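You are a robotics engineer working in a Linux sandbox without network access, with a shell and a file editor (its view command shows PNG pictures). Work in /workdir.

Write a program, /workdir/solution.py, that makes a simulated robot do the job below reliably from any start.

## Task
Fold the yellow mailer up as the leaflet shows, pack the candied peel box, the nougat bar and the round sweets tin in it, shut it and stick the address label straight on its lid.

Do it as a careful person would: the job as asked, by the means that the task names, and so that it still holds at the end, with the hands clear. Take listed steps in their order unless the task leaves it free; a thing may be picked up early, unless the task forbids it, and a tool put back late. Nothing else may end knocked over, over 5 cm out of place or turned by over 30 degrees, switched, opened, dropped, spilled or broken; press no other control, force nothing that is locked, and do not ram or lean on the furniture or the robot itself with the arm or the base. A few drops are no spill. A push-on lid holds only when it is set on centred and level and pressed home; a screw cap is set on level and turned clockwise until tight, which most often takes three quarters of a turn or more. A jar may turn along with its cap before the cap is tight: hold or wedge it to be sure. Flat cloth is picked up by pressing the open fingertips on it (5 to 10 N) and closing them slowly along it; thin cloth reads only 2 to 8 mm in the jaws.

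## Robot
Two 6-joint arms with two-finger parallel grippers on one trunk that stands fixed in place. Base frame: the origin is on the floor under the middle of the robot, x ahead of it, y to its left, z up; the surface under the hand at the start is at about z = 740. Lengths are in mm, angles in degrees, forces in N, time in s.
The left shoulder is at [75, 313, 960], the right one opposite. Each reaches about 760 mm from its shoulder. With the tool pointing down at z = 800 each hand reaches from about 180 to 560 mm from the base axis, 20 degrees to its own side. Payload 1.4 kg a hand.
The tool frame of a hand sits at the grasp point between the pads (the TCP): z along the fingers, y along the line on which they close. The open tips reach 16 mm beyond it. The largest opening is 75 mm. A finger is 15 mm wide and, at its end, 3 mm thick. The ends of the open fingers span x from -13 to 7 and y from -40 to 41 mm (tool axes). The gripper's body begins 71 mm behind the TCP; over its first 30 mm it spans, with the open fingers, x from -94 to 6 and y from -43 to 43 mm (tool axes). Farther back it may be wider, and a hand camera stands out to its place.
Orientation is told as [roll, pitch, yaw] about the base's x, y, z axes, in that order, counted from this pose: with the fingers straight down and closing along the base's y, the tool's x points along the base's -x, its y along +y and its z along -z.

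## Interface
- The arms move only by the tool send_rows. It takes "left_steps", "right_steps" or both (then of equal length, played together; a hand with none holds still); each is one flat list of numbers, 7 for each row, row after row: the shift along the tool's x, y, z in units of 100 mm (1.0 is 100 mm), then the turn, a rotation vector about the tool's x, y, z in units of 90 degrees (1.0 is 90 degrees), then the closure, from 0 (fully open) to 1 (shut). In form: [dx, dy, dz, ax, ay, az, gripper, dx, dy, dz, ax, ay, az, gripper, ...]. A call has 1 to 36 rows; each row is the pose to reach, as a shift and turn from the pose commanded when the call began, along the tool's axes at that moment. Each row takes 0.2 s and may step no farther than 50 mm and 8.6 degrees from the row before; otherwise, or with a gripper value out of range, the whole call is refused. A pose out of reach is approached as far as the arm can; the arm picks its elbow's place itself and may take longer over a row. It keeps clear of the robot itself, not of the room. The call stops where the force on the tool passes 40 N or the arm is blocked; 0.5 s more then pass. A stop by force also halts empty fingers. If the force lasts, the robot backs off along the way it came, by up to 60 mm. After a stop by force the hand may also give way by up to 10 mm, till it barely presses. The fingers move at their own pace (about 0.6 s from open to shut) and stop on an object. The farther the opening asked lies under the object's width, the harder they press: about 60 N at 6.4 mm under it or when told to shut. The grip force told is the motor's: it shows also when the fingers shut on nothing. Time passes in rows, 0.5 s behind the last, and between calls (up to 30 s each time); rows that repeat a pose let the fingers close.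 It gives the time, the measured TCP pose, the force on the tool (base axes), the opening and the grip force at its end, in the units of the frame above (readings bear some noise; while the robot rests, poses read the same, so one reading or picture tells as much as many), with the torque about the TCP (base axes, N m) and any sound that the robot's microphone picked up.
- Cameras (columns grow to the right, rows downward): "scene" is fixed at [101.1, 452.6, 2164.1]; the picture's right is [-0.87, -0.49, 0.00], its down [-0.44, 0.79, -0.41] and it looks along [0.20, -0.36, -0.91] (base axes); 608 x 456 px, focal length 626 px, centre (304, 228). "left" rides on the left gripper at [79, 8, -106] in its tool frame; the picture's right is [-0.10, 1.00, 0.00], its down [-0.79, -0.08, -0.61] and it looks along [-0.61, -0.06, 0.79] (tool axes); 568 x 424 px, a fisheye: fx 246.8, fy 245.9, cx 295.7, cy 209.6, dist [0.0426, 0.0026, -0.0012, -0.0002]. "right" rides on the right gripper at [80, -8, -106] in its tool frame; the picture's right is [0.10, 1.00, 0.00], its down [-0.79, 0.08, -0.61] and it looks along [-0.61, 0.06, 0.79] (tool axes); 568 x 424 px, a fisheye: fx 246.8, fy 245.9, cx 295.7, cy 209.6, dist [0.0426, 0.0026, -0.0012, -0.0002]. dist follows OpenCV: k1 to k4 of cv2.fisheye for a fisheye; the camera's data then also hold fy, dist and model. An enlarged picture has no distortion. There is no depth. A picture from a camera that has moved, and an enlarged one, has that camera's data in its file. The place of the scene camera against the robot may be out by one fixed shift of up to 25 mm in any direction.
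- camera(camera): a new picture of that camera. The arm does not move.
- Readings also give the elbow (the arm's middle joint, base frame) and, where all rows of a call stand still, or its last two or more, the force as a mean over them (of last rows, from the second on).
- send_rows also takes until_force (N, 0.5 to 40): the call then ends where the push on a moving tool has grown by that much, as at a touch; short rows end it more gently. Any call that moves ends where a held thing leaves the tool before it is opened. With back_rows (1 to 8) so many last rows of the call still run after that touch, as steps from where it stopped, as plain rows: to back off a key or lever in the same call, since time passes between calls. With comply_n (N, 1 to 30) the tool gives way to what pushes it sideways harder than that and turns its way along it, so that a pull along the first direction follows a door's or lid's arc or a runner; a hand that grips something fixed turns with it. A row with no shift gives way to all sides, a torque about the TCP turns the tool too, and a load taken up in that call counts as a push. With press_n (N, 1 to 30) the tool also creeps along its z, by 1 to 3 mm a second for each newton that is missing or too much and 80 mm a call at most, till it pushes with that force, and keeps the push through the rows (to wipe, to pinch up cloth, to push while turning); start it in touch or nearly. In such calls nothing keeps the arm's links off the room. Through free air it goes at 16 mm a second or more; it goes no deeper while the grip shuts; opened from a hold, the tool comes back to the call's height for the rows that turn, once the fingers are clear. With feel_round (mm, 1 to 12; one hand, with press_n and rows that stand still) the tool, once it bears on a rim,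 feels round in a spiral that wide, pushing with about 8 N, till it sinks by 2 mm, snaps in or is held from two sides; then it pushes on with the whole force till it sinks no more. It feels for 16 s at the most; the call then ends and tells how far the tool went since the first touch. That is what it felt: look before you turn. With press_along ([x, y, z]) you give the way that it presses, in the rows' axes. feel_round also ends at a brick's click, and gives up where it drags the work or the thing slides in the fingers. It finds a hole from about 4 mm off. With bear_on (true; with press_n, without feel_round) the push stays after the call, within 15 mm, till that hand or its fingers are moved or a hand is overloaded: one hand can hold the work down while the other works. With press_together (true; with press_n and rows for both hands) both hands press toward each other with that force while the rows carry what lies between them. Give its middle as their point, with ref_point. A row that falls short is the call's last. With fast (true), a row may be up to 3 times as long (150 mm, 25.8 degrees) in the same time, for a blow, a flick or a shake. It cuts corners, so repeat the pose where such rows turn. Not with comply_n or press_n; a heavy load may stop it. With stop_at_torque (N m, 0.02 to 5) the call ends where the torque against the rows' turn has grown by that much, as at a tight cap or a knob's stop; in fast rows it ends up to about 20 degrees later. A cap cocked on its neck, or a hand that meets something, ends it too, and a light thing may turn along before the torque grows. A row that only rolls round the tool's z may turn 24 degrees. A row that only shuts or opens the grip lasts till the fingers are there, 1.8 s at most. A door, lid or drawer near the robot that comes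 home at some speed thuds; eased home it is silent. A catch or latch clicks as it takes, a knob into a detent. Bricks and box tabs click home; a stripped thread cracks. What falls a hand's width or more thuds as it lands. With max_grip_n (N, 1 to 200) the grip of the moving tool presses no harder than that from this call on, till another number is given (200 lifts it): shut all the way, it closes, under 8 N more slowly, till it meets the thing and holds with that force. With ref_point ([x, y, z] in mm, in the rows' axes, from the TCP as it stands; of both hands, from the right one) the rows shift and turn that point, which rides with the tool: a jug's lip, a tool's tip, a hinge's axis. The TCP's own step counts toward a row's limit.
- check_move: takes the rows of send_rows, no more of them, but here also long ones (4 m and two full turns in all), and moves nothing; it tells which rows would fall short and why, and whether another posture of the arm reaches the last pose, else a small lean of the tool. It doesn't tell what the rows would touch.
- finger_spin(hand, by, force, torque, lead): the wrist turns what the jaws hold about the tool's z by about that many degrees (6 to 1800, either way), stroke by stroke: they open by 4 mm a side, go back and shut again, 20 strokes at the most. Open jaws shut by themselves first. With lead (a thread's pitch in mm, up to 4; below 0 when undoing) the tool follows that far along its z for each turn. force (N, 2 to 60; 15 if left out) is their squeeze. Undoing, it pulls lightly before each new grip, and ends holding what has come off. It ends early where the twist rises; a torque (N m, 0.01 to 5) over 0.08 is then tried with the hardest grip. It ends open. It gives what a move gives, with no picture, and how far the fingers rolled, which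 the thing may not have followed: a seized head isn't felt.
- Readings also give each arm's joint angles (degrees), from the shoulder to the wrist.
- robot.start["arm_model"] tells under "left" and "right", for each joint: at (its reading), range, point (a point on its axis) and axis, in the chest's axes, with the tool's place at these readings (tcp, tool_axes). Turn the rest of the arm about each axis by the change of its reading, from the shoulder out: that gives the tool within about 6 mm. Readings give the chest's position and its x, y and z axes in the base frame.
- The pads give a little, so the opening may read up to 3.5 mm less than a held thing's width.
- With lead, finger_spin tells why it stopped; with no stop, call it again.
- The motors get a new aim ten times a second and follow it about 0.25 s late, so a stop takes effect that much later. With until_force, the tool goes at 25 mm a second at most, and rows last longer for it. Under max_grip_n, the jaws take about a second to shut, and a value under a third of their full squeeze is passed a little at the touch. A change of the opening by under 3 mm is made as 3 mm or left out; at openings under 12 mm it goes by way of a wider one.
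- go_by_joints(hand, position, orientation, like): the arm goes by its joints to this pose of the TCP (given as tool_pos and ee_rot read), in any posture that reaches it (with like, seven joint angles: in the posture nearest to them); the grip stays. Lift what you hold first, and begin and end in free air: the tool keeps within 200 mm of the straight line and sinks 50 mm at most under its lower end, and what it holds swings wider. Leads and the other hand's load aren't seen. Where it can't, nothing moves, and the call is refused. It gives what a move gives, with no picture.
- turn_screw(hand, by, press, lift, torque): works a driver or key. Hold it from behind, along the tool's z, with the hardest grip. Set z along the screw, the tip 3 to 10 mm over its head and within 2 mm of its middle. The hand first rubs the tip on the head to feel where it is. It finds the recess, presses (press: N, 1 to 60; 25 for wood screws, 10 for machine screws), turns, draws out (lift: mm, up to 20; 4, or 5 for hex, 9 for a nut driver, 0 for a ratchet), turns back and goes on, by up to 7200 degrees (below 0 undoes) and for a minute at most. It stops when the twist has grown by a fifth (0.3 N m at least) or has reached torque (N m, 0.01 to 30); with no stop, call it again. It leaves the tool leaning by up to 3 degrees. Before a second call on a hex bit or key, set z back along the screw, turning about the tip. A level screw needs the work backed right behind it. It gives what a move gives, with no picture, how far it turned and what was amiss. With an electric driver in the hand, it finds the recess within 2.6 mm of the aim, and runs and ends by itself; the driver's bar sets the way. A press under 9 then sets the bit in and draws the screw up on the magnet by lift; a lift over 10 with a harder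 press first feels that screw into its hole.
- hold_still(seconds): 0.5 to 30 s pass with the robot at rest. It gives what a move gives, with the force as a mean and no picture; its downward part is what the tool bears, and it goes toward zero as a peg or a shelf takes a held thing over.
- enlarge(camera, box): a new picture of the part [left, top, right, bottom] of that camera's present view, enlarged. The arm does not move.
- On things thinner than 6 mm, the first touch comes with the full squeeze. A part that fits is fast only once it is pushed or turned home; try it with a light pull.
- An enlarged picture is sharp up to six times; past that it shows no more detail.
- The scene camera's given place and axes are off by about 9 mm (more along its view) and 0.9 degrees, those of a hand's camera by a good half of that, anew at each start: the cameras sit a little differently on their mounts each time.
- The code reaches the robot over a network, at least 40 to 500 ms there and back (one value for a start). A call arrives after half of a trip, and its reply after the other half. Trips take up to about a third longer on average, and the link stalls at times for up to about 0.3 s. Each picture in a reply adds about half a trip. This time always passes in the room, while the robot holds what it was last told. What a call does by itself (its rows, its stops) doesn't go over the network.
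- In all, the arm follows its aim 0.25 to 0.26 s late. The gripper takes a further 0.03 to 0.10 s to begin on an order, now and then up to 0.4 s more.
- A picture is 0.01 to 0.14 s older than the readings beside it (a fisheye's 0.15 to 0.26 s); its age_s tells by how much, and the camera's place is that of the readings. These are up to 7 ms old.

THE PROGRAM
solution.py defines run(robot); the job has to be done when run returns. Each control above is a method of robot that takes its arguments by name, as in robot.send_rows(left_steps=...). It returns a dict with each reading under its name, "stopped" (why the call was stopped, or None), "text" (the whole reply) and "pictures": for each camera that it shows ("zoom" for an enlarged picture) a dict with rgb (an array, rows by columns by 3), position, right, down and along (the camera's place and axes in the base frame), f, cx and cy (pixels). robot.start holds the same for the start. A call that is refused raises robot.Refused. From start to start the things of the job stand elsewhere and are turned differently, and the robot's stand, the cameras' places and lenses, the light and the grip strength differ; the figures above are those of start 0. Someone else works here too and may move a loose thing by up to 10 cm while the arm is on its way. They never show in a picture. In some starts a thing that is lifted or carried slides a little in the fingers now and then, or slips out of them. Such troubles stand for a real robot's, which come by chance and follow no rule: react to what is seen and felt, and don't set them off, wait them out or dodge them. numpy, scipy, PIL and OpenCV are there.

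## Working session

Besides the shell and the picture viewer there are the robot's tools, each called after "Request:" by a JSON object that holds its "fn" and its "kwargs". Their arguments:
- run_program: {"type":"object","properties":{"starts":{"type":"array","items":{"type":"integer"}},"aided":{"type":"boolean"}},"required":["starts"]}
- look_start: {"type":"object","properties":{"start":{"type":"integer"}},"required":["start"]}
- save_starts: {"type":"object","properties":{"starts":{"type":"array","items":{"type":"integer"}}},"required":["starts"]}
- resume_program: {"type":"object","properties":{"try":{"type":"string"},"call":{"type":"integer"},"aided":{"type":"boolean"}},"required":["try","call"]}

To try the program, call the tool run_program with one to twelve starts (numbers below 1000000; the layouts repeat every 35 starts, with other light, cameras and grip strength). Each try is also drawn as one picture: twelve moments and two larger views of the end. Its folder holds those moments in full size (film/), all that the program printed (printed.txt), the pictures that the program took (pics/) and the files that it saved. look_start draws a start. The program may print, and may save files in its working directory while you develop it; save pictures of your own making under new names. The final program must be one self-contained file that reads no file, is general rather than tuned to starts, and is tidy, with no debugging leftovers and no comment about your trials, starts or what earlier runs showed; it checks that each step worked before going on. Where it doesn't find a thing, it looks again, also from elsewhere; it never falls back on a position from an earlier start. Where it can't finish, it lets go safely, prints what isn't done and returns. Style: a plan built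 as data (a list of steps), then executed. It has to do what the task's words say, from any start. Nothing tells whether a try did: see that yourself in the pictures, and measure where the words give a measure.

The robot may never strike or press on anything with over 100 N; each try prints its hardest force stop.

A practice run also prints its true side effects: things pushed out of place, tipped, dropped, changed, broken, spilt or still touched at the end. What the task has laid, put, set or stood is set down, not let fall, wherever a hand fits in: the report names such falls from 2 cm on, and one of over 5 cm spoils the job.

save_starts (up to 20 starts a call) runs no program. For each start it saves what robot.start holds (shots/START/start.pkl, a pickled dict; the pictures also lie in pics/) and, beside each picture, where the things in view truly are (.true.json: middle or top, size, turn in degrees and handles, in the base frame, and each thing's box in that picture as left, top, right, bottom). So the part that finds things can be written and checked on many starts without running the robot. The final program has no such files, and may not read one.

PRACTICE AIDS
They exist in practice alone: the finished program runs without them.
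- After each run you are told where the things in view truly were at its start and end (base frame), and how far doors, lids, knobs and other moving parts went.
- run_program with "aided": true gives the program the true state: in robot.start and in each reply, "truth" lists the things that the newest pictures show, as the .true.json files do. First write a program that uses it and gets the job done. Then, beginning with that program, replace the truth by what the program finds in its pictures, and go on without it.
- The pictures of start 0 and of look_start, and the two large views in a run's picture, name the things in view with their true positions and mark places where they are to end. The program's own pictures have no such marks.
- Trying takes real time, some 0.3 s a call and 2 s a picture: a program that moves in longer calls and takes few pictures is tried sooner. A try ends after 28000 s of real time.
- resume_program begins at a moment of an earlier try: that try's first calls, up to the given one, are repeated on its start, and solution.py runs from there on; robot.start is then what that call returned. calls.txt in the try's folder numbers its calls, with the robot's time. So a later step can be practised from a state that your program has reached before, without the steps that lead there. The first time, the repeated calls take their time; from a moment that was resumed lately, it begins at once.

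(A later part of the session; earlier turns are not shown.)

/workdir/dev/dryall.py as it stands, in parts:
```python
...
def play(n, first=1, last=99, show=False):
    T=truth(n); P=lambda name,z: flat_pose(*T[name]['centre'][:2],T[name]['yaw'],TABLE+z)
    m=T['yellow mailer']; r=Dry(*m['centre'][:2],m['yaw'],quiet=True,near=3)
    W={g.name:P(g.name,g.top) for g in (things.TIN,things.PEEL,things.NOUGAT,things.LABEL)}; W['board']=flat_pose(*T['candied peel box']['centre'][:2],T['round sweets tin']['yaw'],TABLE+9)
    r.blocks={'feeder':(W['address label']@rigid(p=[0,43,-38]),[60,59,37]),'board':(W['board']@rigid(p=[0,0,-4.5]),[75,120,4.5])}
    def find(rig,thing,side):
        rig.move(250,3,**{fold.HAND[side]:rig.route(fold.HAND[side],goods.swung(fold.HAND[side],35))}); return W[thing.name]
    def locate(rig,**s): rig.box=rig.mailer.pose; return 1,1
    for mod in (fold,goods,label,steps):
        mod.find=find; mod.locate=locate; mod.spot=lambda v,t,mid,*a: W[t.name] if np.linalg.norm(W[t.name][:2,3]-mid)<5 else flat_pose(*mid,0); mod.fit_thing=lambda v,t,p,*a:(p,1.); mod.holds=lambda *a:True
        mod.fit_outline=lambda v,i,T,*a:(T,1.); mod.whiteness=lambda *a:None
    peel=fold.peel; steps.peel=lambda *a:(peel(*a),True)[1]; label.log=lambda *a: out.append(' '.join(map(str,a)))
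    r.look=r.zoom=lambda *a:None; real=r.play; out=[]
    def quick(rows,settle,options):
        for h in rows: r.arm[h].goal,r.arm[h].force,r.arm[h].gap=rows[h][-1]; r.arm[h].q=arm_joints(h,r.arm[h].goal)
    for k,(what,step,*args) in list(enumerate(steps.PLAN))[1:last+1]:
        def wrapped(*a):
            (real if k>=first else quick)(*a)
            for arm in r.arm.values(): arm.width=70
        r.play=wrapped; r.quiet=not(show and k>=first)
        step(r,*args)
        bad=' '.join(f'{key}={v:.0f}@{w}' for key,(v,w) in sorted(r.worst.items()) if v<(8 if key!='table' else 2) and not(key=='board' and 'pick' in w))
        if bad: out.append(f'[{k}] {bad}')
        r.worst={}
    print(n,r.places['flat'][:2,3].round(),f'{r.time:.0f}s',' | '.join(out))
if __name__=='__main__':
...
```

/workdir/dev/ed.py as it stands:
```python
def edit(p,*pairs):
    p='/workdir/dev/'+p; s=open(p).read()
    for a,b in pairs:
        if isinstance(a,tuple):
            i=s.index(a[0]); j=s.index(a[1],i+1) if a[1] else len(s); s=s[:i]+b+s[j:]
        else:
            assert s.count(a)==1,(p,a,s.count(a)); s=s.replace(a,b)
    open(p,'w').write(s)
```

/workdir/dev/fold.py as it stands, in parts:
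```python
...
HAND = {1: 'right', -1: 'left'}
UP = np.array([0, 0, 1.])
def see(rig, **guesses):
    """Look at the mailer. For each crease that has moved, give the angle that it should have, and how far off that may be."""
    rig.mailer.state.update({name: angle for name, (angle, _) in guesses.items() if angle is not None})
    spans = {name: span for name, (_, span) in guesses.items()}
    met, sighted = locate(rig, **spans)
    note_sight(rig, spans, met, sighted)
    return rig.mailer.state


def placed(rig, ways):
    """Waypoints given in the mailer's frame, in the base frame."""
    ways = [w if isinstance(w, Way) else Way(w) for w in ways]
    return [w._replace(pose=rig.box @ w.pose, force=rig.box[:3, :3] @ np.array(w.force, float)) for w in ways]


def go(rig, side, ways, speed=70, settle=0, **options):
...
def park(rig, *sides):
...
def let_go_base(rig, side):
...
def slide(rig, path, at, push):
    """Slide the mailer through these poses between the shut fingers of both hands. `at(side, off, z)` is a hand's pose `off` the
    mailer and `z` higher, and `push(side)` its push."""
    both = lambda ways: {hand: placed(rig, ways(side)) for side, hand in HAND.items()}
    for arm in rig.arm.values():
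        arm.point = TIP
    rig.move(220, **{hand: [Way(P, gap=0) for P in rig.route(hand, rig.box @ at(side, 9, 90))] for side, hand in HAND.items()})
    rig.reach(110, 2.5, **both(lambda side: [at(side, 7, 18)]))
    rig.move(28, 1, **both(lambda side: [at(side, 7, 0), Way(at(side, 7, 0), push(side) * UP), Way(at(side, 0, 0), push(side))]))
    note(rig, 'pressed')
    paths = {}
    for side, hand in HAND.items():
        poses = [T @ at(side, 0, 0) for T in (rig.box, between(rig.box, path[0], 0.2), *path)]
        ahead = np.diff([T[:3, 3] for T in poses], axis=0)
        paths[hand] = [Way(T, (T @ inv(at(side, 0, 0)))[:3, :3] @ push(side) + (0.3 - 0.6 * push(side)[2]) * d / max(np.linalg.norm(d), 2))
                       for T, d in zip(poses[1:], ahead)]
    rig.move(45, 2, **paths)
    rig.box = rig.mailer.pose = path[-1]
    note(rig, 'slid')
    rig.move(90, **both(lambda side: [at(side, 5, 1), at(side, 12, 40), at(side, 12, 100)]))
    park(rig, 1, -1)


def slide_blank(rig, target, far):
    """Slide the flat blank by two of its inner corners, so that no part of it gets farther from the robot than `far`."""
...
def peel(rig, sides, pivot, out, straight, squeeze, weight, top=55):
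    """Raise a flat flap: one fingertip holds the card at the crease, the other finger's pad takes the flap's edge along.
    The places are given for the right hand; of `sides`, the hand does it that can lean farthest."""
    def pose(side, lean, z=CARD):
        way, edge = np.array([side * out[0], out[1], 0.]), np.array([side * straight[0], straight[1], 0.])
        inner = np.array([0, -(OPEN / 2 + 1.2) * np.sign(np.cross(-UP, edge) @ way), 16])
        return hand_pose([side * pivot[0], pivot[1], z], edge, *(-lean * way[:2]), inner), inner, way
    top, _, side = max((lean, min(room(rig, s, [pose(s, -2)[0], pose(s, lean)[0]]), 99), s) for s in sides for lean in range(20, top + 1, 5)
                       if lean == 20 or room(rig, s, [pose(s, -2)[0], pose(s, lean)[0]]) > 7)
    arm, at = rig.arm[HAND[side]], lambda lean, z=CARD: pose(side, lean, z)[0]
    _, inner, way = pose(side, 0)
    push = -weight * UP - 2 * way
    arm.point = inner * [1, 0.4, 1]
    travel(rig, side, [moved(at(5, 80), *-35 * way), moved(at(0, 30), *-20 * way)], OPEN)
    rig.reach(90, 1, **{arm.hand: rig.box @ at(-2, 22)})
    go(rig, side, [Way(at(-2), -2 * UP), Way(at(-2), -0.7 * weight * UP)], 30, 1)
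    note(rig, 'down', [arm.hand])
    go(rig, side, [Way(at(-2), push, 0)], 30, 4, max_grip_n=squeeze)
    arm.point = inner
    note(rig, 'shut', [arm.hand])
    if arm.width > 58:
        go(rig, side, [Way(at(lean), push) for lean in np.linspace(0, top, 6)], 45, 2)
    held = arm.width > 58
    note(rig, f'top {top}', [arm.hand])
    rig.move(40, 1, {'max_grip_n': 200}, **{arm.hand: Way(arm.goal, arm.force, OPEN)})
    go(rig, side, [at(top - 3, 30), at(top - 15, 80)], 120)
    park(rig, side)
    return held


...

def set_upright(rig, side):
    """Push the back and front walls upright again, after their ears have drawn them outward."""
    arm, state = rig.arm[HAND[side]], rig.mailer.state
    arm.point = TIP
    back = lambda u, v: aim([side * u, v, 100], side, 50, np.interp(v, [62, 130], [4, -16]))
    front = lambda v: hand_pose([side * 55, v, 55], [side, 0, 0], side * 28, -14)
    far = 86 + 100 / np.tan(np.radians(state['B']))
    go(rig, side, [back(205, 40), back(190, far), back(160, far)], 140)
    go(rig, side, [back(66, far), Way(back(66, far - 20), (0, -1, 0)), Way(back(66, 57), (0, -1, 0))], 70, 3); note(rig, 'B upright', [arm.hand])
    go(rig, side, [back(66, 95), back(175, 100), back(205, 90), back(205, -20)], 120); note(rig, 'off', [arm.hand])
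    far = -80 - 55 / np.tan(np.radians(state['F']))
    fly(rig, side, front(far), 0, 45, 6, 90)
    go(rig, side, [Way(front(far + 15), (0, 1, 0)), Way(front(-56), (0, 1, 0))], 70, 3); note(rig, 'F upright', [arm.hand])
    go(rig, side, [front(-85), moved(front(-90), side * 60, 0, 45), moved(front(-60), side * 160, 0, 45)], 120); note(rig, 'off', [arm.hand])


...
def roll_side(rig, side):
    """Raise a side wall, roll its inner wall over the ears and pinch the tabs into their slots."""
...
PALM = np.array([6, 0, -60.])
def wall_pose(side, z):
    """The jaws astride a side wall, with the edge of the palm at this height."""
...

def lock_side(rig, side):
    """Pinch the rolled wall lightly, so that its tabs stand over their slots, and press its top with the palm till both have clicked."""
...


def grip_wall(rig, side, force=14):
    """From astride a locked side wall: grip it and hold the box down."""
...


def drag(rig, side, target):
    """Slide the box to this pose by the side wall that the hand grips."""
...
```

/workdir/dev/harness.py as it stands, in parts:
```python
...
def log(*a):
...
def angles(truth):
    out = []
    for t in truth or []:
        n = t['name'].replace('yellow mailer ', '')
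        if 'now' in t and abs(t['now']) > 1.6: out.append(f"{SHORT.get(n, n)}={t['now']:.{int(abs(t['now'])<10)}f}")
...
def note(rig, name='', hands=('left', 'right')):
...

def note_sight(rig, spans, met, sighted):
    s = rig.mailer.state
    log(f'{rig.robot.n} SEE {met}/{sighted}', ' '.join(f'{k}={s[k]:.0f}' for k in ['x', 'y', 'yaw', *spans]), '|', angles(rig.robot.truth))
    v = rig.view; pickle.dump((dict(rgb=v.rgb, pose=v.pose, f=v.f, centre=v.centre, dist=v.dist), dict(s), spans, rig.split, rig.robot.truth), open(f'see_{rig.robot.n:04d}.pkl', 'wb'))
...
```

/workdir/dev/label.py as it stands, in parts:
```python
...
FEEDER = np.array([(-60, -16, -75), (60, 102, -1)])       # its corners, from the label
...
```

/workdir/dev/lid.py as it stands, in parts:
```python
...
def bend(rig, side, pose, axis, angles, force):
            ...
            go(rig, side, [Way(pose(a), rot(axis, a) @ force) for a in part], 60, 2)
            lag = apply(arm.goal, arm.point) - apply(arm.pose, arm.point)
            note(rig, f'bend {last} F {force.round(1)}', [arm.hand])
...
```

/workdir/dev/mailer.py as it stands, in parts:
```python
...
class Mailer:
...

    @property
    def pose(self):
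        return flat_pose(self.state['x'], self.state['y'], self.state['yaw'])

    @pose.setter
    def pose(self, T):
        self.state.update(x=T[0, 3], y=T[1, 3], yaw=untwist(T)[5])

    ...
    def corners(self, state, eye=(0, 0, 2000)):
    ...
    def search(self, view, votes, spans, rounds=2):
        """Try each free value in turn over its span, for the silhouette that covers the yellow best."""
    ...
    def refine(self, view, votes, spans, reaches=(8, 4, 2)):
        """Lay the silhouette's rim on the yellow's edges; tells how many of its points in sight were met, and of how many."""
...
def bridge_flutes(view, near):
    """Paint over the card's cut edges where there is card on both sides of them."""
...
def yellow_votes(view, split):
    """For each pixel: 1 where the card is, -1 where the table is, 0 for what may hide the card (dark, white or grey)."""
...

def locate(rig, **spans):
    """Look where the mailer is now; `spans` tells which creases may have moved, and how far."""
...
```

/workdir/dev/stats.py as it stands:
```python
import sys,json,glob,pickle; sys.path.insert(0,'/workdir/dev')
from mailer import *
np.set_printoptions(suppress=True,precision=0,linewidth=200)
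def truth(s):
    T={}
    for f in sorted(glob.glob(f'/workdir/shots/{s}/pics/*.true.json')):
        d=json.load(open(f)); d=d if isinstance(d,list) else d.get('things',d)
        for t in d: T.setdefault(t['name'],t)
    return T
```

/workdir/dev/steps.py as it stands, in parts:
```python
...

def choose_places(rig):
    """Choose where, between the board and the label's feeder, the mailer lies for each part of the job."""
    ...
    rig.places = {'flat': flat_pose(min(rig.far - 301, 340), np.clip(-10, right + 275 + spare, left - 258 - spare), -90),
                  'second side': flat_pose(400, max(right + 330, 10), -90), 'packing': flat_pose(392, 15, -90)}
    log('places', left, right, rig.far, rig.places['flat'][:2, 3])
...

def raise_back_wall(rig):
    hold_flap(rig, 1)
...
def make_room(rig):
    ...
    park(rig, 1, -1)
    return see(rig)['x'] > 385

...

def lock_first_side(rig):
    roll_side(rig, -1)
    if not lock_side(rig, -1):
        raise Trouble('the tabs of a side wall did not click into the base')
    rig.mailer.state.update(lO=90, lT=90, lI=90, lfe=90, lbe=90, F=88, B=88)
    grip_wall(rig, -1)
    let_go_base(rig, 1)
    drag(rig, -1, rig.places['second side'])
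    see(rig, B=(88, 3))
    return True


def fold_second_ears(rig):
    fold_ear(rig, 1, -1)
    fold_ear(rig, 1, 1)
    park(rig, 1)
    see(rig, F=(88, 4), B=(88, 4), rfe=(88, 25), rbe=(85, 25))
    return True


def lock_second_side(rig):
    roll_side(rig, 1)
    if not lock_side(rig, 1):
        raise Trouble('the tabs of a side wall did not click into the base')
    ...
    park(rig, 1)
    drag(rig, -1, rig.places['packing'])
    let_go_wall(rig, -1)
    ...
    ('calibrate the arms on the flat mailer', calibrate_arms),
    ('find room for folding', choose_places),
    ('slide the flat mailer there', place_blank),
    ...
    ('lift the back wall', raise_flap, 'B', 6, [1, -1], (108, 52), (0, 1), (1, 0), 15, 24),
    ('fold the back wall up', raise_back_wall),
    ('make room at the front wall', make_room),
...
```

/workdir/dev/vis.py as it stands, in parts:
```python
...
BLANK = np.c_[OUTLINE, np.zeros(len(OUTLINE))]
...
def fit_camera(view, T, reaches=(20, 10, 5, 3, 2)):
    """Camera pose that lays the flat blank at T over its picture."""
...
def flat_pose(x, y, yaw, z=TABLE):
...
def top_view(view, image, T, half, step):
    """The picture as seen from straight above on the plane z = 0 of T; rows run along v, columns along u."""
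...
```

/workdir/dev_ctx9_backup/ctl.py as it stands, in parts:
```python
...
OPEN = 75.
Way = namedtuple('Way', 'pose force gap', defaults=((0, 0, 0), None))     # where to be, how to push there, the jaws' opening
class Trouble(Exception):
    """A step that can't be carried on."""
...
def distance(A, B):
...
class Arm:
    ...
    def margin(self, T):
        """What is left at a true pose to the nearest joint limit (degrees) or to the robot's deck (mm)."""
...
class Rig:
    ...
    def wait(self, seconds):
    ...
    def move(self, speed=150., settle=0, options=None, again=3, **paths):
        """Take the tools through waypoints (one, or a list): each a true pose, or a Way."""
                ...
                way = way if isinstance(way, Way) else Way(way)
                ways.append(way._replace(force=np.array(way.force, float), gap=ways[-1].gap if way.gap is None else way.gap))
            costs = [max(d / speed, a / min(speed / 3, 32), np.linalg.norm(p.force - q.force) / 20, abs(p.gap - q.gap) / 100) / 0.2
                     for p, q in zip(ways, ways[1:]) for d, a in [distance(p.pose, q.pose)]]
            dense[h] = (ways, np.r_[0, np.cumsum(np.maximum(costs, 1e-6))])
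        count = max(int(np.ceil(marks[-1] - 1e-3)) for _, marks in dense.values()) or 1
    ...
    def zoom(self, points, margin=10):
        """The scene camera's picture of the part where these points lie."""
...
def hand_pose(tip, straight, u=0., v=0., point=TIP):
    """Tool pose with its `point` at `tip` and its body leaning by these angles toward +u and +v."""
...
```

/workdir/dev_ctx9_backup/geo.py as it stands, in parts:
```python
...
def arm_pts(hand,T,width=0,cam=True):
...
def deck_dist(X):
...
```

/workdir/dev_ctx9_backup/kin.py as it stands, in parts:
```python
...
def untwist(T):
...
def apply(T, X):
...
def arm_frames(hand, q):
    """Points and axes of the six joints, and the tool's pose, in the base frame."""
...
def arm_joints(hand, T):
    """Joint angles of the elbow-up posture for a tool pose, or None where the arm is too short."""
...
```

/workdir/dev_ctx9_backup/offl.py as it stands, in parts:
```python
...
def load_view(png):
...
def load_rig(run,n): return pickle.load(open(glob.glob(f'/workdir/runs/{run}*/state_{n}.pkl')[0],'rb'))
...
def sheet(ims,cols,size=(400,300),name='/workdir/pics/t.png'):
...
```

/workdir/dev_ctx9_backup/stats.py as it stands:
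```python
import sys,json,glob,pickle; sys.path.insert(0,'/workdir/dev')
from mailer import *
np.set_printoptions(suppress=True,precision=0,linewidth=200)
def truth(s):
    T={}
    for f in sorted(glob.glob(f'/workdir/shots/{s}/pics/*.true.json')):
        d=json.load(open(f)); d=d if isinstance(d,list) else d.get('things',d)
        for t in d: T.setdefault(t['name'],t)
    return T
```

```bash
cd /workdir; grep '!78\|!92' runs/053_start4/log.txt | cut -c60-420; cat > /tmp/a.py <<'E'
import sys; sys.path.insert(0,'/workdir/dev')
from dry import *
import offl
from fold import *
np.set_printoptions(suppress=True,precision=0,linewidth=200)
r=offl.load_rig('053_start4',75); print(r.mailer.state, r.arm['left'].offset.round(1))
for box in (r.box,flat_pose(329,151,-94),flat_pose(340,60,-90),flat_pose(340,100,-90)):
  for side in (1,-1):
    for lean in (-2,30):
        way, edge = np.array([0,-1, 0.]), np.array([side,0, 0.]); h=HAND[side]
        inner = np.array([0, -(OPEN / 2 + 1.2) * np.sign(np.cross(-UP, edge) @ way), 16])
        T=box@hand_pose([side * 45,-56, 2.7], edge, *(-lean * way[:2]), inner); q=arm_joints(h,T)
        if q is None: continue
        P=arm_frames(h,q)[0]
        print(box[:2,3],side,lean,round(r.arm[h].margin(T)),q.round(),deck_dist(arm_pts(h,T,75)).min().round(),P[3],P[4],apply(T,[87,0,-117]))
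E
python3 /tmp/a.py
```

```text
as far as the arm can: row 1 (row 1: the arm would meet the robot's body; short by 14.0 mm and 2.0 degrees)"]
as far as the arm can: row 4 (row 4: the arm would meet the robot's body; short by 4.0 mm and 1.0 degrees)"]
{'x': np.float64(323.4185724740452), 'y': np.float64(151.330636426634), 'yaw': np.float64(-93.24268264374327), 'lI': np.float64(18.730012188930377), 'rI': np.float64(15.917238400568621)} [-1. -1.  0.  2. -0.  1.]
[323. 151.] 1 -2 14 [ 70.  60.  65.  54.  92. -16.] 20.0 [222. 155. 998.] [222. 156. 924.] [217.  25. 874.]
[323. 151.] -1 -2 10 [ 41.  15. 149.  15.  91. -52.] 21.0 [221. 159. 998.] [223. 158. 924.] [232. 289. 874.]
[323. 151.] -1 30 35 [ 29.  35. 118.  55.  77. -67.] 51.0 [355. 136. 986.] [325. 152. 920.] [308. 284. 877.]
[329. 151.] 1 -2 19 [ 70.  61.  64.  55.  92. -16.] 25.0 [228. 156. 998.] [228. 157. 924.] [221.  26. 874.]
[329. 151.] -1 -2 11 [ 40.  15. 148.  15.  91. -54.] 25.0 [227. 160. 998.] [228. 159. 924.] [239. 290. 874.]
[329. 151.] -1 30 34 [ 29.  36. 116.  56.  78. -68.] 56.0 [361. 135. 985.] [331. 152. 920.] [315. 284. 877.]
[340.  60.] 1 -2 29 [ 64.  43.  98.  37.  92. -27.] 32.0 [238.  58. 998.] [239.  59. 924.] [241. -72. 874.]
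[340.  60.] 1 30 15 [ 52.  60.  67.  72.  67. -42.] 70.0 [357.  79. 990.] [342.  59. 920.] [317. -72. 877.]
[340.  60.] -1 -2 29 [ 53.  27. 128.  23.  92. -37.] 32.0 [238.  62. 998.] [239.  61. 924.] [241. 192. 874.]
[340.  60.] -1 30 30 [ 40.  44.  99.  60.  71. -54.] 70.0 [364.  42. 988.] [342.  61. 920.] [317. 192. 877.]
[340. 100.] 1 -2 29 [ 66.  50.  86.  44.  92. -24.] 32.0 [239.  98. 998.] [239.  99. 924.] [241. -32. 874.]
[340. 100.] 1 30 7 [ 55.  70.  49.  80.  66. -39.] 70.0 [355. 118. 990.] [342.  99. 920.] [317. -32. 877.]
[340. 100.] -1 -2 23 [ 48.  22. 136.  20.  91. -42.] 32.0 [238. 102. 998.] [239. 101. 924.] [241. 232. 874.]
[340. 100.] -1 30 32 [ 35.  41. 106.  58.  73. -59.] 70.0 [367.  83. 987.] [342. 101. 920.] [317. 232. 877.]
```

```bash
cd /workdir; cat > /tmp/a.py <<'E'
import sys; sys.path.insert(0,'/workdir/dev')
from offl import *
from stats import truth
ims=[]
for s in (4,11,16,17,6,1):
    v=load_view(glob.glob(f'/workdir/shots/{s}/pics/*scene.png')[0]); m=truth(s)['yellow mailer']; T=flat_pose(*m['centre'][:2],m['yaw'])
    v.pose=fit_camera(v,T,(8,4,2))[0]; far=apply(T,BLANK)[:,0].max()
    im=top_view(v,v.rgb,flat_pose(620,50,-90),(400,150),1.5)[::-1].copy()
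    for x,c in ((far,(255,0,0)),(645,(0,0,255))): cv2.line(im,(0,int((770-x)/1.5)),(600,int((770-x)/1.5)),c)
    cv2.putText(im,f'{s} far {far:.0f}',(5,190),0,.6,(255,255,255),2); ims.append(im)
sheet(ims,3,(534,201))
E
python3 /tmp/a.py
```

```text
(no output)
```

View /workdir/pics/t.png

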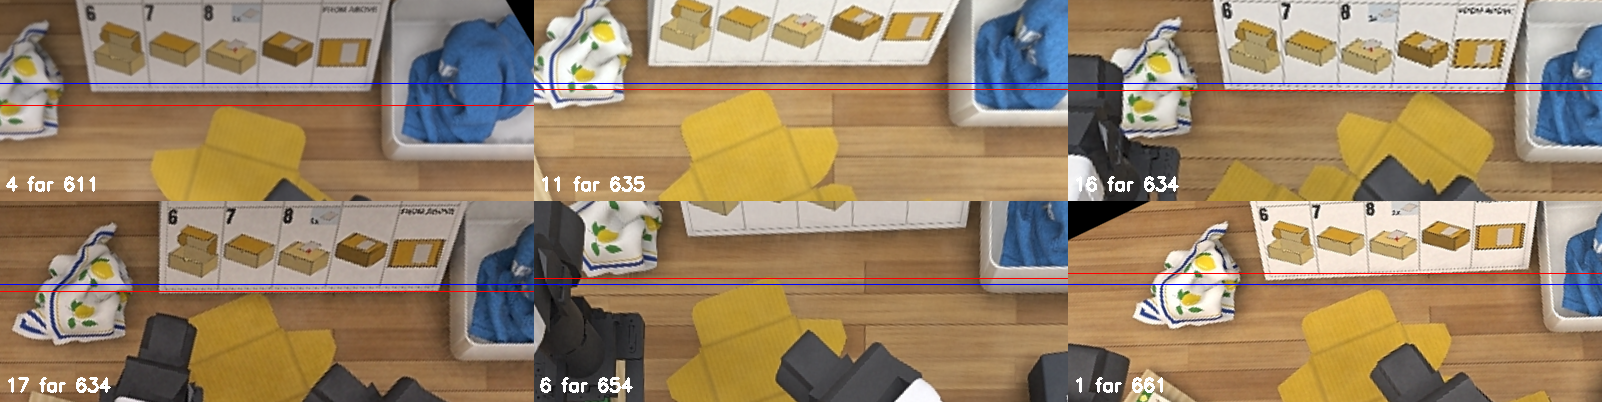

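```bash
cd /workdir; ls runs/053_start4/film; cat > /tmp/a.py <<'E'
import sys; sys.path.insert(0,'/workdir/dev')
from offl import *
fs=sorted(glob.glob('/workdir/runs/053_start4/see_*.pkl')); d=pickle.load(open(fs[-1],'rb'))
f=sorted(glob.glob('/workdir/runs/053_start4/film/*'))
sheet([d[0]['rgb'],cv2.imread(f[-1])[:,:,::-1]],2,(700,525))
E
python3 /tmp/a.py
```

```text
00_0s.png
01_11s.png
02_29s.png
03_43s.png
04_61s.png
05_73s.png
06_93s.png
07_104s.png
08_124s.png
09_139s.png
10_169s.png
11_186s.png
```

View /workdir/pics/t.png

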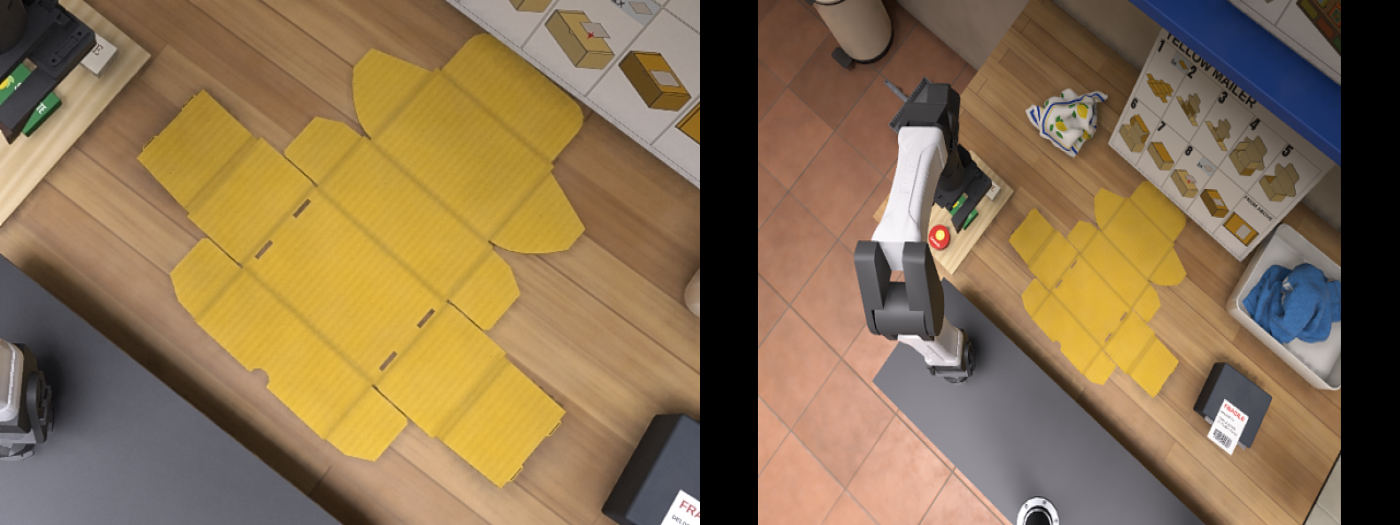

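```bash
cd /workdir; cp solution.py /tmp/sol_full.py; cat > solution.py <<'E'
import sys; sys.path.insert(0,'/workdir/dev')
from steps import *
def run(robot):
    rig=Rig(robot); f=open('log.txt','w')
    for side in (-1,1):
      h=HAND[side]; arm=rig.arm[h]
      for y in (0,70,140):
        def P(x,z,lean=-2):
            return flat_pose(x,y,-90)@hand_pose([side*45,-56,z],[side,0,0],0,lean,[0,-side*38.7,16])
        out=[]
        for z in (60,40,22,3,-20,-50):
            lo,hi=280,380
            for _ in range(5):
                x=(lo+hi)/2
                rows=[float(v) for T in (P(390,100),P(390,z),P(x,z)) for v in (*untwist(inv(arm.told)@T)/[100,100,100,90,90,90],0)]
                t=robot.check_move(**{h+'_steps':rows})['text']
                if "robot's body" in t: lo=x
                else: hi=x
            out.append(round(hi))
        print(h,y,out,apply(P(340,3),TIP).round(),file=f,flush=True)
    print(t[:400],file=f)
    raise SystemExit
E
```

```text
(no output)
```

Request:
{"fn": "run_program", "kwargs": {"starts": [4], "aided": true}}

```text
start 4: the program ran to its end; ended at 15 s after 180 calls; force stops 0; side effects: none; picture: runs/054_start4/film.png
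truly, at the start (base frame, mm): yellow mailer middle [312.0, 138.0, 741.0], turned -106.0 degrees; candied peel box middle [298.0, 523.0, 757.0], turned -96.0 degrees; yellow mailer inside top [316.0, 137.0, 743.0], turned -106.0 degrees; nougat bar middle [378.0, 520.0, 757.0], turned -89.0 degrees; round sweets tin middle [218.0, 526.0, 757.0], turned -92.0 degrees; address label middle [332.0, -235.0, 815.0], turned -85.0 degrees; yellow mailer right outer wall middle [278.0, 18.0, 741.0], turned to -0.0 degrees (shut 90.0, open 0.0); yellow mailer right wall top middle [267.0, -20.0, 741.0], turned to 0.0 degrees (shut 90.0, open 0.0); yellow mailer right inner wall middle [256.0, -58.0, 741.0], turned to 0.0 degrees (shut 90.0, open 0.0); yellow mailer right front ear middle [197.0, 58.0, 741.0], turned to -0.0 degrees (shut 90.0, open 0.0); yellow mailer right back ear middle [368.0, 9.0, 741.0], turned to 0.0 degrees (shut 90.0, open 0.0); yellow mailer front wall middle [226.0, 163.0, 741.0], turned to 0.0 degrees (shut 90.0, open 0.0); yellow mailer back wall middle [400.0, 114.0, 741.0], turned to -0.0 degrees (shut 90.0, open 0.0); order board middle [298.0, 523.0, 744.0], turned -92.0 degrees; yellow mailer right lid wing middle [456.0, -11.0, 741.0], turned to 0.0 degrees (shut 90.0, open 0.0); label feeder middle [375.0, -231.0, 777.0], turned -85.0 degrees
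truly, at the end (base frame, mm): yellow mailer middle [312.0, 138.0, 741.0], turned -106.0 degrees; candied peel box middle [298.0, 523.0, 757.0], turned -96.0 degrees; yellow mailer inside top [316.0, 137.0, 743.0], turned -106.0 degrees; nougat bar middle [378.0, 520.0, 757.0], turned -89.0 degrees; round sweets tin middle [218.0, 526.0, 757.0], turned -92.0 degrees; address label middle [332.0, -235.0, 815.0], turned -85.0 degrees; yellow mailer right outer wall middle [278.0, 18.0, 741.0], turned to -0.0 degrees (shut 90.0, open 0.0); yellow mailer right wall top middle [267.0, -20.0, 741.0], turned to 0.0 degrees (shut 90.0, open 0.0); yellow mailer right inner wall middle [256.0, -58.0, 741.0], turned to 0.0 degrees (shut 90.0, open 0.0); yellow mailer right front ear middle [197.0, 58.0, 741.0], turned to -0.0 degrees (shut 90.0, open 0.0); yellow mailer right back ear middle [368.0, 9.0, 741.0], turned to 0.0 degrees (shut 90.0, open 0.0); yellow mailer front wall middle [226.0, 163.0, 741.0], turned to 0.0 degrees (shut 90.0, open 0.0); yellow mailer back wall middle [400.0, 114.0, 741.0], turned to -0.0 degrees (shut 90.0, open 0.0); order board middle [298.0, 523.0, 744.0], turned -92.0 degrees; yellow mailer right lid wing middle [456.0, -11.0, 741.0], turned to 0.0 degrees (shut 90.0, open 0.0); label feeder middle [375.0, -231.0, 777.0], turned -85.0 degrees
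truly, parts that move: yellow mailer right outer wall turns from 90 (shut) to 0 (open) degrees: -0 at the start, -0 to -0 on the way, -0 at the end; yellow mailer right wall top turns from 90 (shut) to 0 (open) degrees: 0 at the start, 0 to 0 on the way, 0 at the end; yellow mailer right inner wall turns from 90 (shut) to 0 (open) degrees: 0 at the start, 0 to 0 on the way, 0 at the end; yellow mailer right front ear turns from 90 (shut) to 0 (open) degrees: -0 at the start, -0 to -0 on the way, -0 at the end; yellow mailer right back ear turns from 90 (shut) to 0 (open) degrees: 0 at the start, 0 to 0 on the way, 0 at the end; yellow mailer front wall turns from 90 (shut) to 0 (open) degrees: 0 at the start, 0 to 0 on the way, 0 at the end; yellow mailer back wall turns from 90 (shut) to 0 (open) degrees: -0 at the start, -0 to -0 on the way, -0 at the end; yellow mailer right lid wing turns from 90 (shut) to 0 (open) degrees: 0 at the start, 0 to 0 on the way, 0 at the end
```

```bash
cd /workdir; cat runs/054_start4/log.txt
```

```text
left 0 [283, 283, 283, 283, 283, 283] [245.  45. 742.]
left 70 [283, 283, 283, 283, 283, 283] [245. 115. 742.]
left 140 [283, 283, 283, 283, 283, 283] [245. 185. 742.]
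right 0 [318, 324, 324, 324, 324, 299] [245. -45. 742.]
right 70 [318, 324, 324, 324, 324, 299] [245.  25. 742.]
right 140 [318, 324, 324, 324, 324, 299] [245.  95. 742.]
right hand would fall short: row 3 (row 3: the arm would meet the robot's body; short by 6.0 mm and 0.0 degrees; another posture of the arm reaches the last pose)
```

```bash
cd /workdir; cp /tmp/sol_full.py solution.py; python3 - <<'E'
import sys; sys.path.insert(0,'/workdir/dev')
from ed import edit
edit('ctl.py',("""                ways.append(way._replace(force=np.array(way.force, float), gap=ways[-1].gap if way.gap is None else way.gap))
""","""                ways.append(way._replace(force=np.array(way.force, float), gap=ways[-1].gap if way.gap is None else way.gap))
            if ways[1].gap > arm.width > arm.gap:
                ways[0] = ways[0]._replace(gap=arm.width)
"""),
("""    @property
    def pose(self):
        return arm_frames""","""    @property
    def lag(self):
        return apply(self.goal, self.point) - apply(self.pose, self.point)

    @property
    def pose(self):
        return arm_frames"""))
edit('lid.py',("lag = apply(arm.goal, arm.point) - apply(arm.pose, arm.point)","lag = arm.lag"))
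edit('mailer.py',(("def locate(",None),'''def locate(rig, reach, spans):
    """Look for the mailer within `reach` of where it was; tells which share of its outline was met."""
    box = rig.mailer
    view = rig.zoom(np.vstack(box.corners(box.state)), 6 + 0.45 * reach)
    bridge_flutes(view, box.pose[:3, 3])
    votes = yellow_votes(view, rig.split)
    spans = {'x': reach, 'y': reach, 'yaw': 5 + reach / 4.5, **spans}
    box.search(view, votes, spans)
    met, seen = box.refine(view, votes, spans)
    rig.view = view
    return met / max(seen, 60)
'''))
edit('fold.py',(("    rig.mailer.state.update({name: angle","def placed("),'''    state = rig.mailer.state
    angles = {name: state.get(name, 0) if angle is None else angle for name, (angle, _) in guesses.items()}
    for lost in (False, True, True):
        state.update(angles)
        if lost:
            locate(rig, 115, {})
        before = rig.mailer.pose
        share = locate(rig, 20, {name: span for name, (_, span) in guesses.items()})
        rig.box = rig.mailer.pose
        note_sight(rig, guesses, share)
        if share > 0.3 and distance(before, rig.box)[0] < 24:
            return state
    raise Trouble('the mailer is not to be seen')


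'''),
("""    rig.move(45, 2, **paths)
    rig.box = rig.mailer.pose = path[-1]
""","""    rig.move(45, 2, **paths)
    rig.box = rig.mailer.pose = path[-1]
    for _ in range(2):
        note(rig, 'lag')
        if max(np.linalg.norm(arm.lag[:2]) for arm in rig.arm.values()) > 7:
            rig.move(45, 3, **{h: Way(a.goal, a.force + np.clip(np.linalg.solve(a.softness, a.lag * [1, 1, 0]), -3, 3) * [1, 1, 0]) for h, a in rig.arm.items()})
"""),
("""    note(rig, 'down', [arm.hand])
    go(rig, side, [Way(at(-2), push, 0)], 30, 4, max_grip_n=squeeze)
    arm.point = inner
    note(rig, 'shut', [arm.hand])
    if arm.width > 58:
        go(rig, side, [Way(at(lean), push) for lean in np.linspace(0, top, 6)], 45, 2)
    held = arm.width > 58
    note(rig, f'top {top}', [arm.hand])
    rig.move(40, 1, {'max_grip_n': 200}, **{arm.hand: Way(arm.goal, arm.force, OPEN)})
    go(rig, side, [at(top - 3, 30), at(top - 15, 80)], 120)
""","""    note(rig, 'down', [arm.hand])
    go(rig, side, [Way(at(-2), push, 0)], 30, 4, max_grip_n=squeeze)
    arm.point = inner
    note(rig, 'shut', [arm.hand])
    top = top if arm.width > 58 else 10
    go(rig, side, [Way(at(lean), push) for lean in np.linspace(0, top, 6)], 45, 2)
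    held = arm.width > 58
    note(rig, f'top {top}', [arm.hand])
    go(rig, side, [Way(at(top), push, OPEN)], 40, 2)
    go(rig, side, [at(top, 5), at(top - 3, 30), at(max(top - 15, 20), 80)], 120, max_grip_n=200)
"""),
(("def lock_side(","def grip_wall("),'''def press_wall(rig, side, force, gap=None, rows=0, **options):
    go(rig, side, [Way(wall_pose(side, 77), -force * UP, gap)], 30, rows, **options)
    note(rig, f'press {force} {gap}', [HAND[side]])


def pinch_wall(rig, side):
    """Pinch the rolled wall lightly, so that its tabs stand over their slots."""
    rig.arm[HAND[side]].point = PALM
    go(rig, side, [Way(wall_pose(side, 88), gap=15), Way(wall_pose(side, 77), -3 * UP)], 30)
    press_wall(rig, side, 3, 0, 5, max_grip_n=8)


def lock_wall(rig, side, clicks):
    """Press the pinched wall's top with the palm till the count of clicks is reached, and then home."""
    press_wall(rig, side, 29, rows=3)
    for _ in range(5):
        if rig.clicks < clicks:
            rig.wait(4); note(rig, 'wait', [HAND[side]])
    if rig.clicks >= clicks:
        press_wall(rig, side, 32, 13, 25)
    press_wall(rig, side, 3)
    return rig.clicks >= clicks


'''))
edit('harness.py',("def note_sight(rig, spans, met, sighted):","def note_sight(rig, spans, share):"),("SEE {met}/{sighted}'","SEE {share:.2f}'"))
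edit('steps.py',(("def choose_places(","def raise_back_wall("),'''def measure_room(rig):
    """The room for folding lies between the board and the label's feeder, and as far back as the flat mailer reaches now."""
    board, label = find(rig, BOARD, -1), find(rig, LABEL, 1)
    park(rig, 1, -1)
    rig.left = apply(board, np.c_[BOARD.patches[1][1], np.zeros(4)])[:, 1].min()
    rig.right = apply(label, [(u, v, 0) for u in FEEDER[:, 0] for v in FEEDER[:, 1]])[:, 1].max()
    rig.far = apply(rig.box, BLANK)[:, 0].max()
    log('room', rig.left, rig.right, rig.far)
    return True


def place_blank(rig, left, right, nearest):
    """Have the flat mailer lie square, with this much room to the left and right of its middle."""
    x, low, high = max(min(rig.far - 301, 344), nearest), rig.right + right, rig.left - left
    middle = (rig.left + rig.right) / 2 + 12
    y = np.clip(np.clip(-10, min(rig.right + 305, middle), max(rig.left - 285, middle)), low + 10, high - 10)
    for _ in range(4):
        state = see(rig)
        if -7 < state['x'] - x < 16 and low < state['y'] < high and abs(state['y'] - y) < 40 and abs(state['yaw'] + 90) < 6:
            return
        slide_blank(rig, flat_pose(x, y, -90), max(rig.far, x + 301))
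    raise Trouble('the flat mailer does not slide to its place')


def raise_flap(rig, name, room, *how):
    place_blank(rig, *room)
    held = peel(rig, *how)
    return see(rig, **{name: (15, 16)}, **({'base': (8, 9)} if name == 'B' else {}))[name] > 6 and held


'''),
(("def lock_first_side(","def fold_second_ears("),'''def lock_first_side(rig):
    clicks = rig.clicks + 2
    roll_side(rig, -1)
    pinch_wall(rig, -1)
    press_wall(rig, -1, 14)
    let_go_base(rig, 1)
    for _ in range(2):
        set_upright(rig, 1, 3)
        if lock_wall(rig, -1, clicks):
            break
        press_wall(rig, -1, 14)
    else:
        raise Trouble('the tabs of a side wall did not click into the base')
    rig.mailer.state.update(lO=90, lT=90, lI=90, lfe=90, lbe=90, F=89, B=89)
    grip_wall(rig, -1)
    park(rig, 1)
    see(rig, B=(89, 3))
    drag(rig, -1, flat_pose(400, max(rig.right + 330, 10), -90))
    see(rig, B=(89, 3))
    return True


'''),
("""    roll_side(rig, 1)
    if not lock_side(rig, 1):""","""    clicks = rig.clicks + 2
    roll_side(rig, 1)
    pinch_wall(rig, 1)
    if not lock_wall(rig, 1, clicks):"""),
("rig.places['packing']","flat_pose(392, 15, -90)"),
("    return see(rig)['x'] > 385","    return see(rig, B=(None, 6), lid=(None, 4))['x'] > 385"),
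(("    ('find room for folding'","    ('fold the back wall up'"),"""    ('find room for folding', measure_room),
    ('lift the left side flap', raise_flap, 'lI', (256, 246, 330), [-1], (168.5, 0), (1, 0), (0, -1), 8, 16),
    ('lift the right side flap', raise_flap, 'rI', (244, 281, 330), [1], (168.5, 0), (1, 0), (0, -1), 8, 16),
    ('lift the front wall', raise_flap, 'F', (244, 246, 344), [1, -1], (45, -56), (0, -1), (1, 0), 11, 18),
    ('lift the back wall', raise_flap, 'B', (260, 250, 322), [1, -1], (108, 52), (0, 1), (1, 0), 15, 24),
"""))
edit('fold.py',("def set_upright(rig, side):","def set_upright(rig, side, force=1):"),("Way(back(66, 57), (0, -1, 0))","Way(back(66, 57), (0, -force, 0))"),("Way(front(-56), (0, 1, 0))","Way(front(-56), (0, force, 0))"))
E
sed -i 's/def locate(rig,\*\*s): rig.box=rig.mailer.pose; return 1,1/def locate(rig,*s): return 1/' dev/dryall.py
(OMP_NUM_THREADS=1 python3 dev/dryall.py 1 99 4 > /tmp/d1.txt 2>&1 &) ; OMP_NUM_THREADS=1 python3 dev/dryall.py 10 10 12s 2>&1 | grep -v roll_side | cut -c1-200; sleep 22; cat /tmp/d1.txt
```

```text
Traceback (most recent call last):
  File "/workdir/dev/dryall.py", line 34, in <module>
    for n in sys.argv[3:]: play(int(n.rstrip('s')),int(sys.argv[1]),int(sys.argv[2]),n.endswith('s'))
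                           ~~~~^^^^^^^^^^^^^^^^^^^^^^^^^^^^^^^^^^^^^^^^^^^^^^^^^^^^^^^^^^^^^^^^^^^^^^
  File "/workdir/dev/dryall.py", line 28, in play
    step(r,*args)
    ~~~~^^^^^^^^^
  File "/workdir/dev/steps.py", line 39, in raise_flap
    place_blank(rig, *room)
    ~~~~~~~~~~~^^^^^^^^^^^^
  File "/workdir/dev/steps.py", line 35, in place_blank
    raise Trouble('the flat mailer does not slide to its place')
ctl.Trouble: the flat mailer does not slide to its place
```

```bash
cd /workdir; python3 - <<'E'
import sys; sys.path.insert(0,'/workdir/dev')
from ed import edit
edit('steps.py',("""    middle = (rig.left + rig.right) / 2 + 12
    y = np.clip(np.clip(-10, min(rig.right + 305, middle), max(rig.left - 285, middle)), low + 10, high - 10)
""","""    y = within(within(-10, rig.right + 305, rig.left - 280), low + 10, high - 10)
"""),("def place_blank(",'''def within(value, low, high):
    return np.clip(value, low, high) if low < high else (low + high) / 2


def place_blank('''),("(244, 281, 330)","(230, 281, 330)"),("(244, 246, 344)","(230, 246, 344)"))
E
sed -i "s/r.places\['flat'\]\[:2,3\].round()/round(r.left-r.right)/" dev/dryall.py
(OMP_NUM_THREADS=1 python3 dev/dryall.py 1 99 4 > /tmp/d1.txt 2>&1 &) ; OMP_NUM_THREADS=1 python3 dev/dryall.py 10 10 12s 2>&1 | grep -v roll_side | cut -c1-200; sleep 22; cat /tmp/d1.txt
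```

```text
pinch_wall:294 l-lbe:1[0-3/4]z7
press_wall:287 l-lfe:-1[0-0/1]z-5 l-lbe:-1[0-0/1]z-2
press_wall:287 l-lfe:-1[0-2/3]z-5 l-lbe:-1[0-2/3]z-2
let_go_base:77 r-base:-1[0-5/16]z13
set_upright:248 r-lid:-1[7-9/10]z4 r-rW:-1[7-9/10]z4
set_upright:249 r-lid:-1[0-0/12]z-2 r-rW:-1[0-1/12]z-60
set_upright:252 r-F:-1[1-2/3]z4
press_wall:287 l-lfe:-1[0-3/4]z-5 l-lbe:-1[0-3/4]z-2
press_wall:287 l-lbe:0[0-0/1]z7
press_wall:287 l-lbe:0[0-7/8]z7
grip_wall:312 l-lid:2[0-0/1]z-53 l-lfe:-1[0-0/1]z10 l-lbe:-1[0-0/1]z-11 l-lW:2[0-0/1]z-53 l-lO:-1[0-0/1]z-8 l-lT:-1[0-0/1]z-38 l-lI:-1[0-0/1]z-23
grip_wall:313 l-lid:2[0-2/3]z-53 l-lfe:-1[0-2/3]z10 l-lbe:-1[0-2/3]z-11 l-lW:2[0-2/3]z-53 l-lO:-1[0-2/3]z-8 l-lT:-1[0-2/3]z-38 l-lI:-1[0-2/3]z-23
drag:318 l-lid:2[0-3/4]z-53 l-lfe:-1[0-3/4]z10 l-lbe:-1[0-3/4]z-11 l-lW:2[0-3/4]z-53 l-lO:-1[0-3/4]z-8 l-lT:-1[0-3/4]z-38 l-lI:-1[0-3/4]z-23
drag:320 l-lid:2[0-5/6]z-53 l-lT:-1[1-5/6]z-38 l-lI:-1[1-5/6]z-23 l-lW:2[2-5/6]z-53 l-lO:-1[2-5/6]z-41 l-lfe:-1[3-5/6]z-47 l-lbe:-1[4-5/6]z13
drag:321 l-lid:2[0-3/4]z-53 l-lfe:-1[0-3/4]z16 l-lbe:-1[0-3/4]z13 l-lW:2[0-3/4]z-53 l-lO:-1[0-3/4]z-8 l-lT:-1[0-3/4]z-38 l-lI:-1[0-3/4]z-23
12 533 135s 
```

```bash
cd /workdir && ls && ls dev && wc -l dev/*.py && cat solution.py && cat lg.sh && cat /tmp/d1.txt | tail -30
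```

```text
dev
dev_ctx9_backup
lg.sh
pics
runs
shots
solution.py
start0
__pycache__
base.py
ctl.py
dry.py
dryall.py
drysol.py
ed.py
fake.py
fold.py
geo.py
goods.py
harness.py
kin.py
label.py
lid.py
mailer.py
offl.py
plan.py
show.py
stats.py
steps.py
things.py
vis.py
    25 dev/base.py
   373 dev/ctl.py
    50 dev/dry.py
    34 dev/dryall.py
    13 dev/drysol.py
     8 dev/ed.py
    31 dev/fake.py
   327 dev/fold.py
    41 dev/geo.py
   134 dev/goods.py
   110 dev/harness.py
    87 dev/kin.py
   142 dev/label.py
   151 dev/lid.py
   170 dev/mailer.py
    14 dev/offl.py
    77 dev/plan.py
    14 dev/show.py
     9 dev/stats.py
   174 dev/steps.py
   122 dev/things.py
   155 dev/vis.py
  2261 total
import sys; sys.path.insert(0,'/workdir/dev')
from steps import *
from harness import execute
def run(robot):
    execute(robot,Rig,PLAN)
# usage: lg.sh start [from-pattern] ; newest run of that start
f=$(ls -d /workdir/runs/*_start$1 | tail -1)/log.txt
sed -n "/${2:-.}/,/${3:-NEVER}/p" $f | grep -v '^  File\|^    [a-z~^]\|^Trace' | sed 's/,t0//g; s/tuck flap/tk/; s/the force on the //; s/passed its limit//' | cut -c1-${W:-190}
4 610 953s [6] ml=-1@fold_back_wall:178 | [7] ml=7@push_away:208 | [9] ml=-5@leave:55 | grip 110.05361045068506 Grip(side=-1, turn=-30, camera=-1, taking=54, laying=36) 0 | [18] feeder=5@take_label:77
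```

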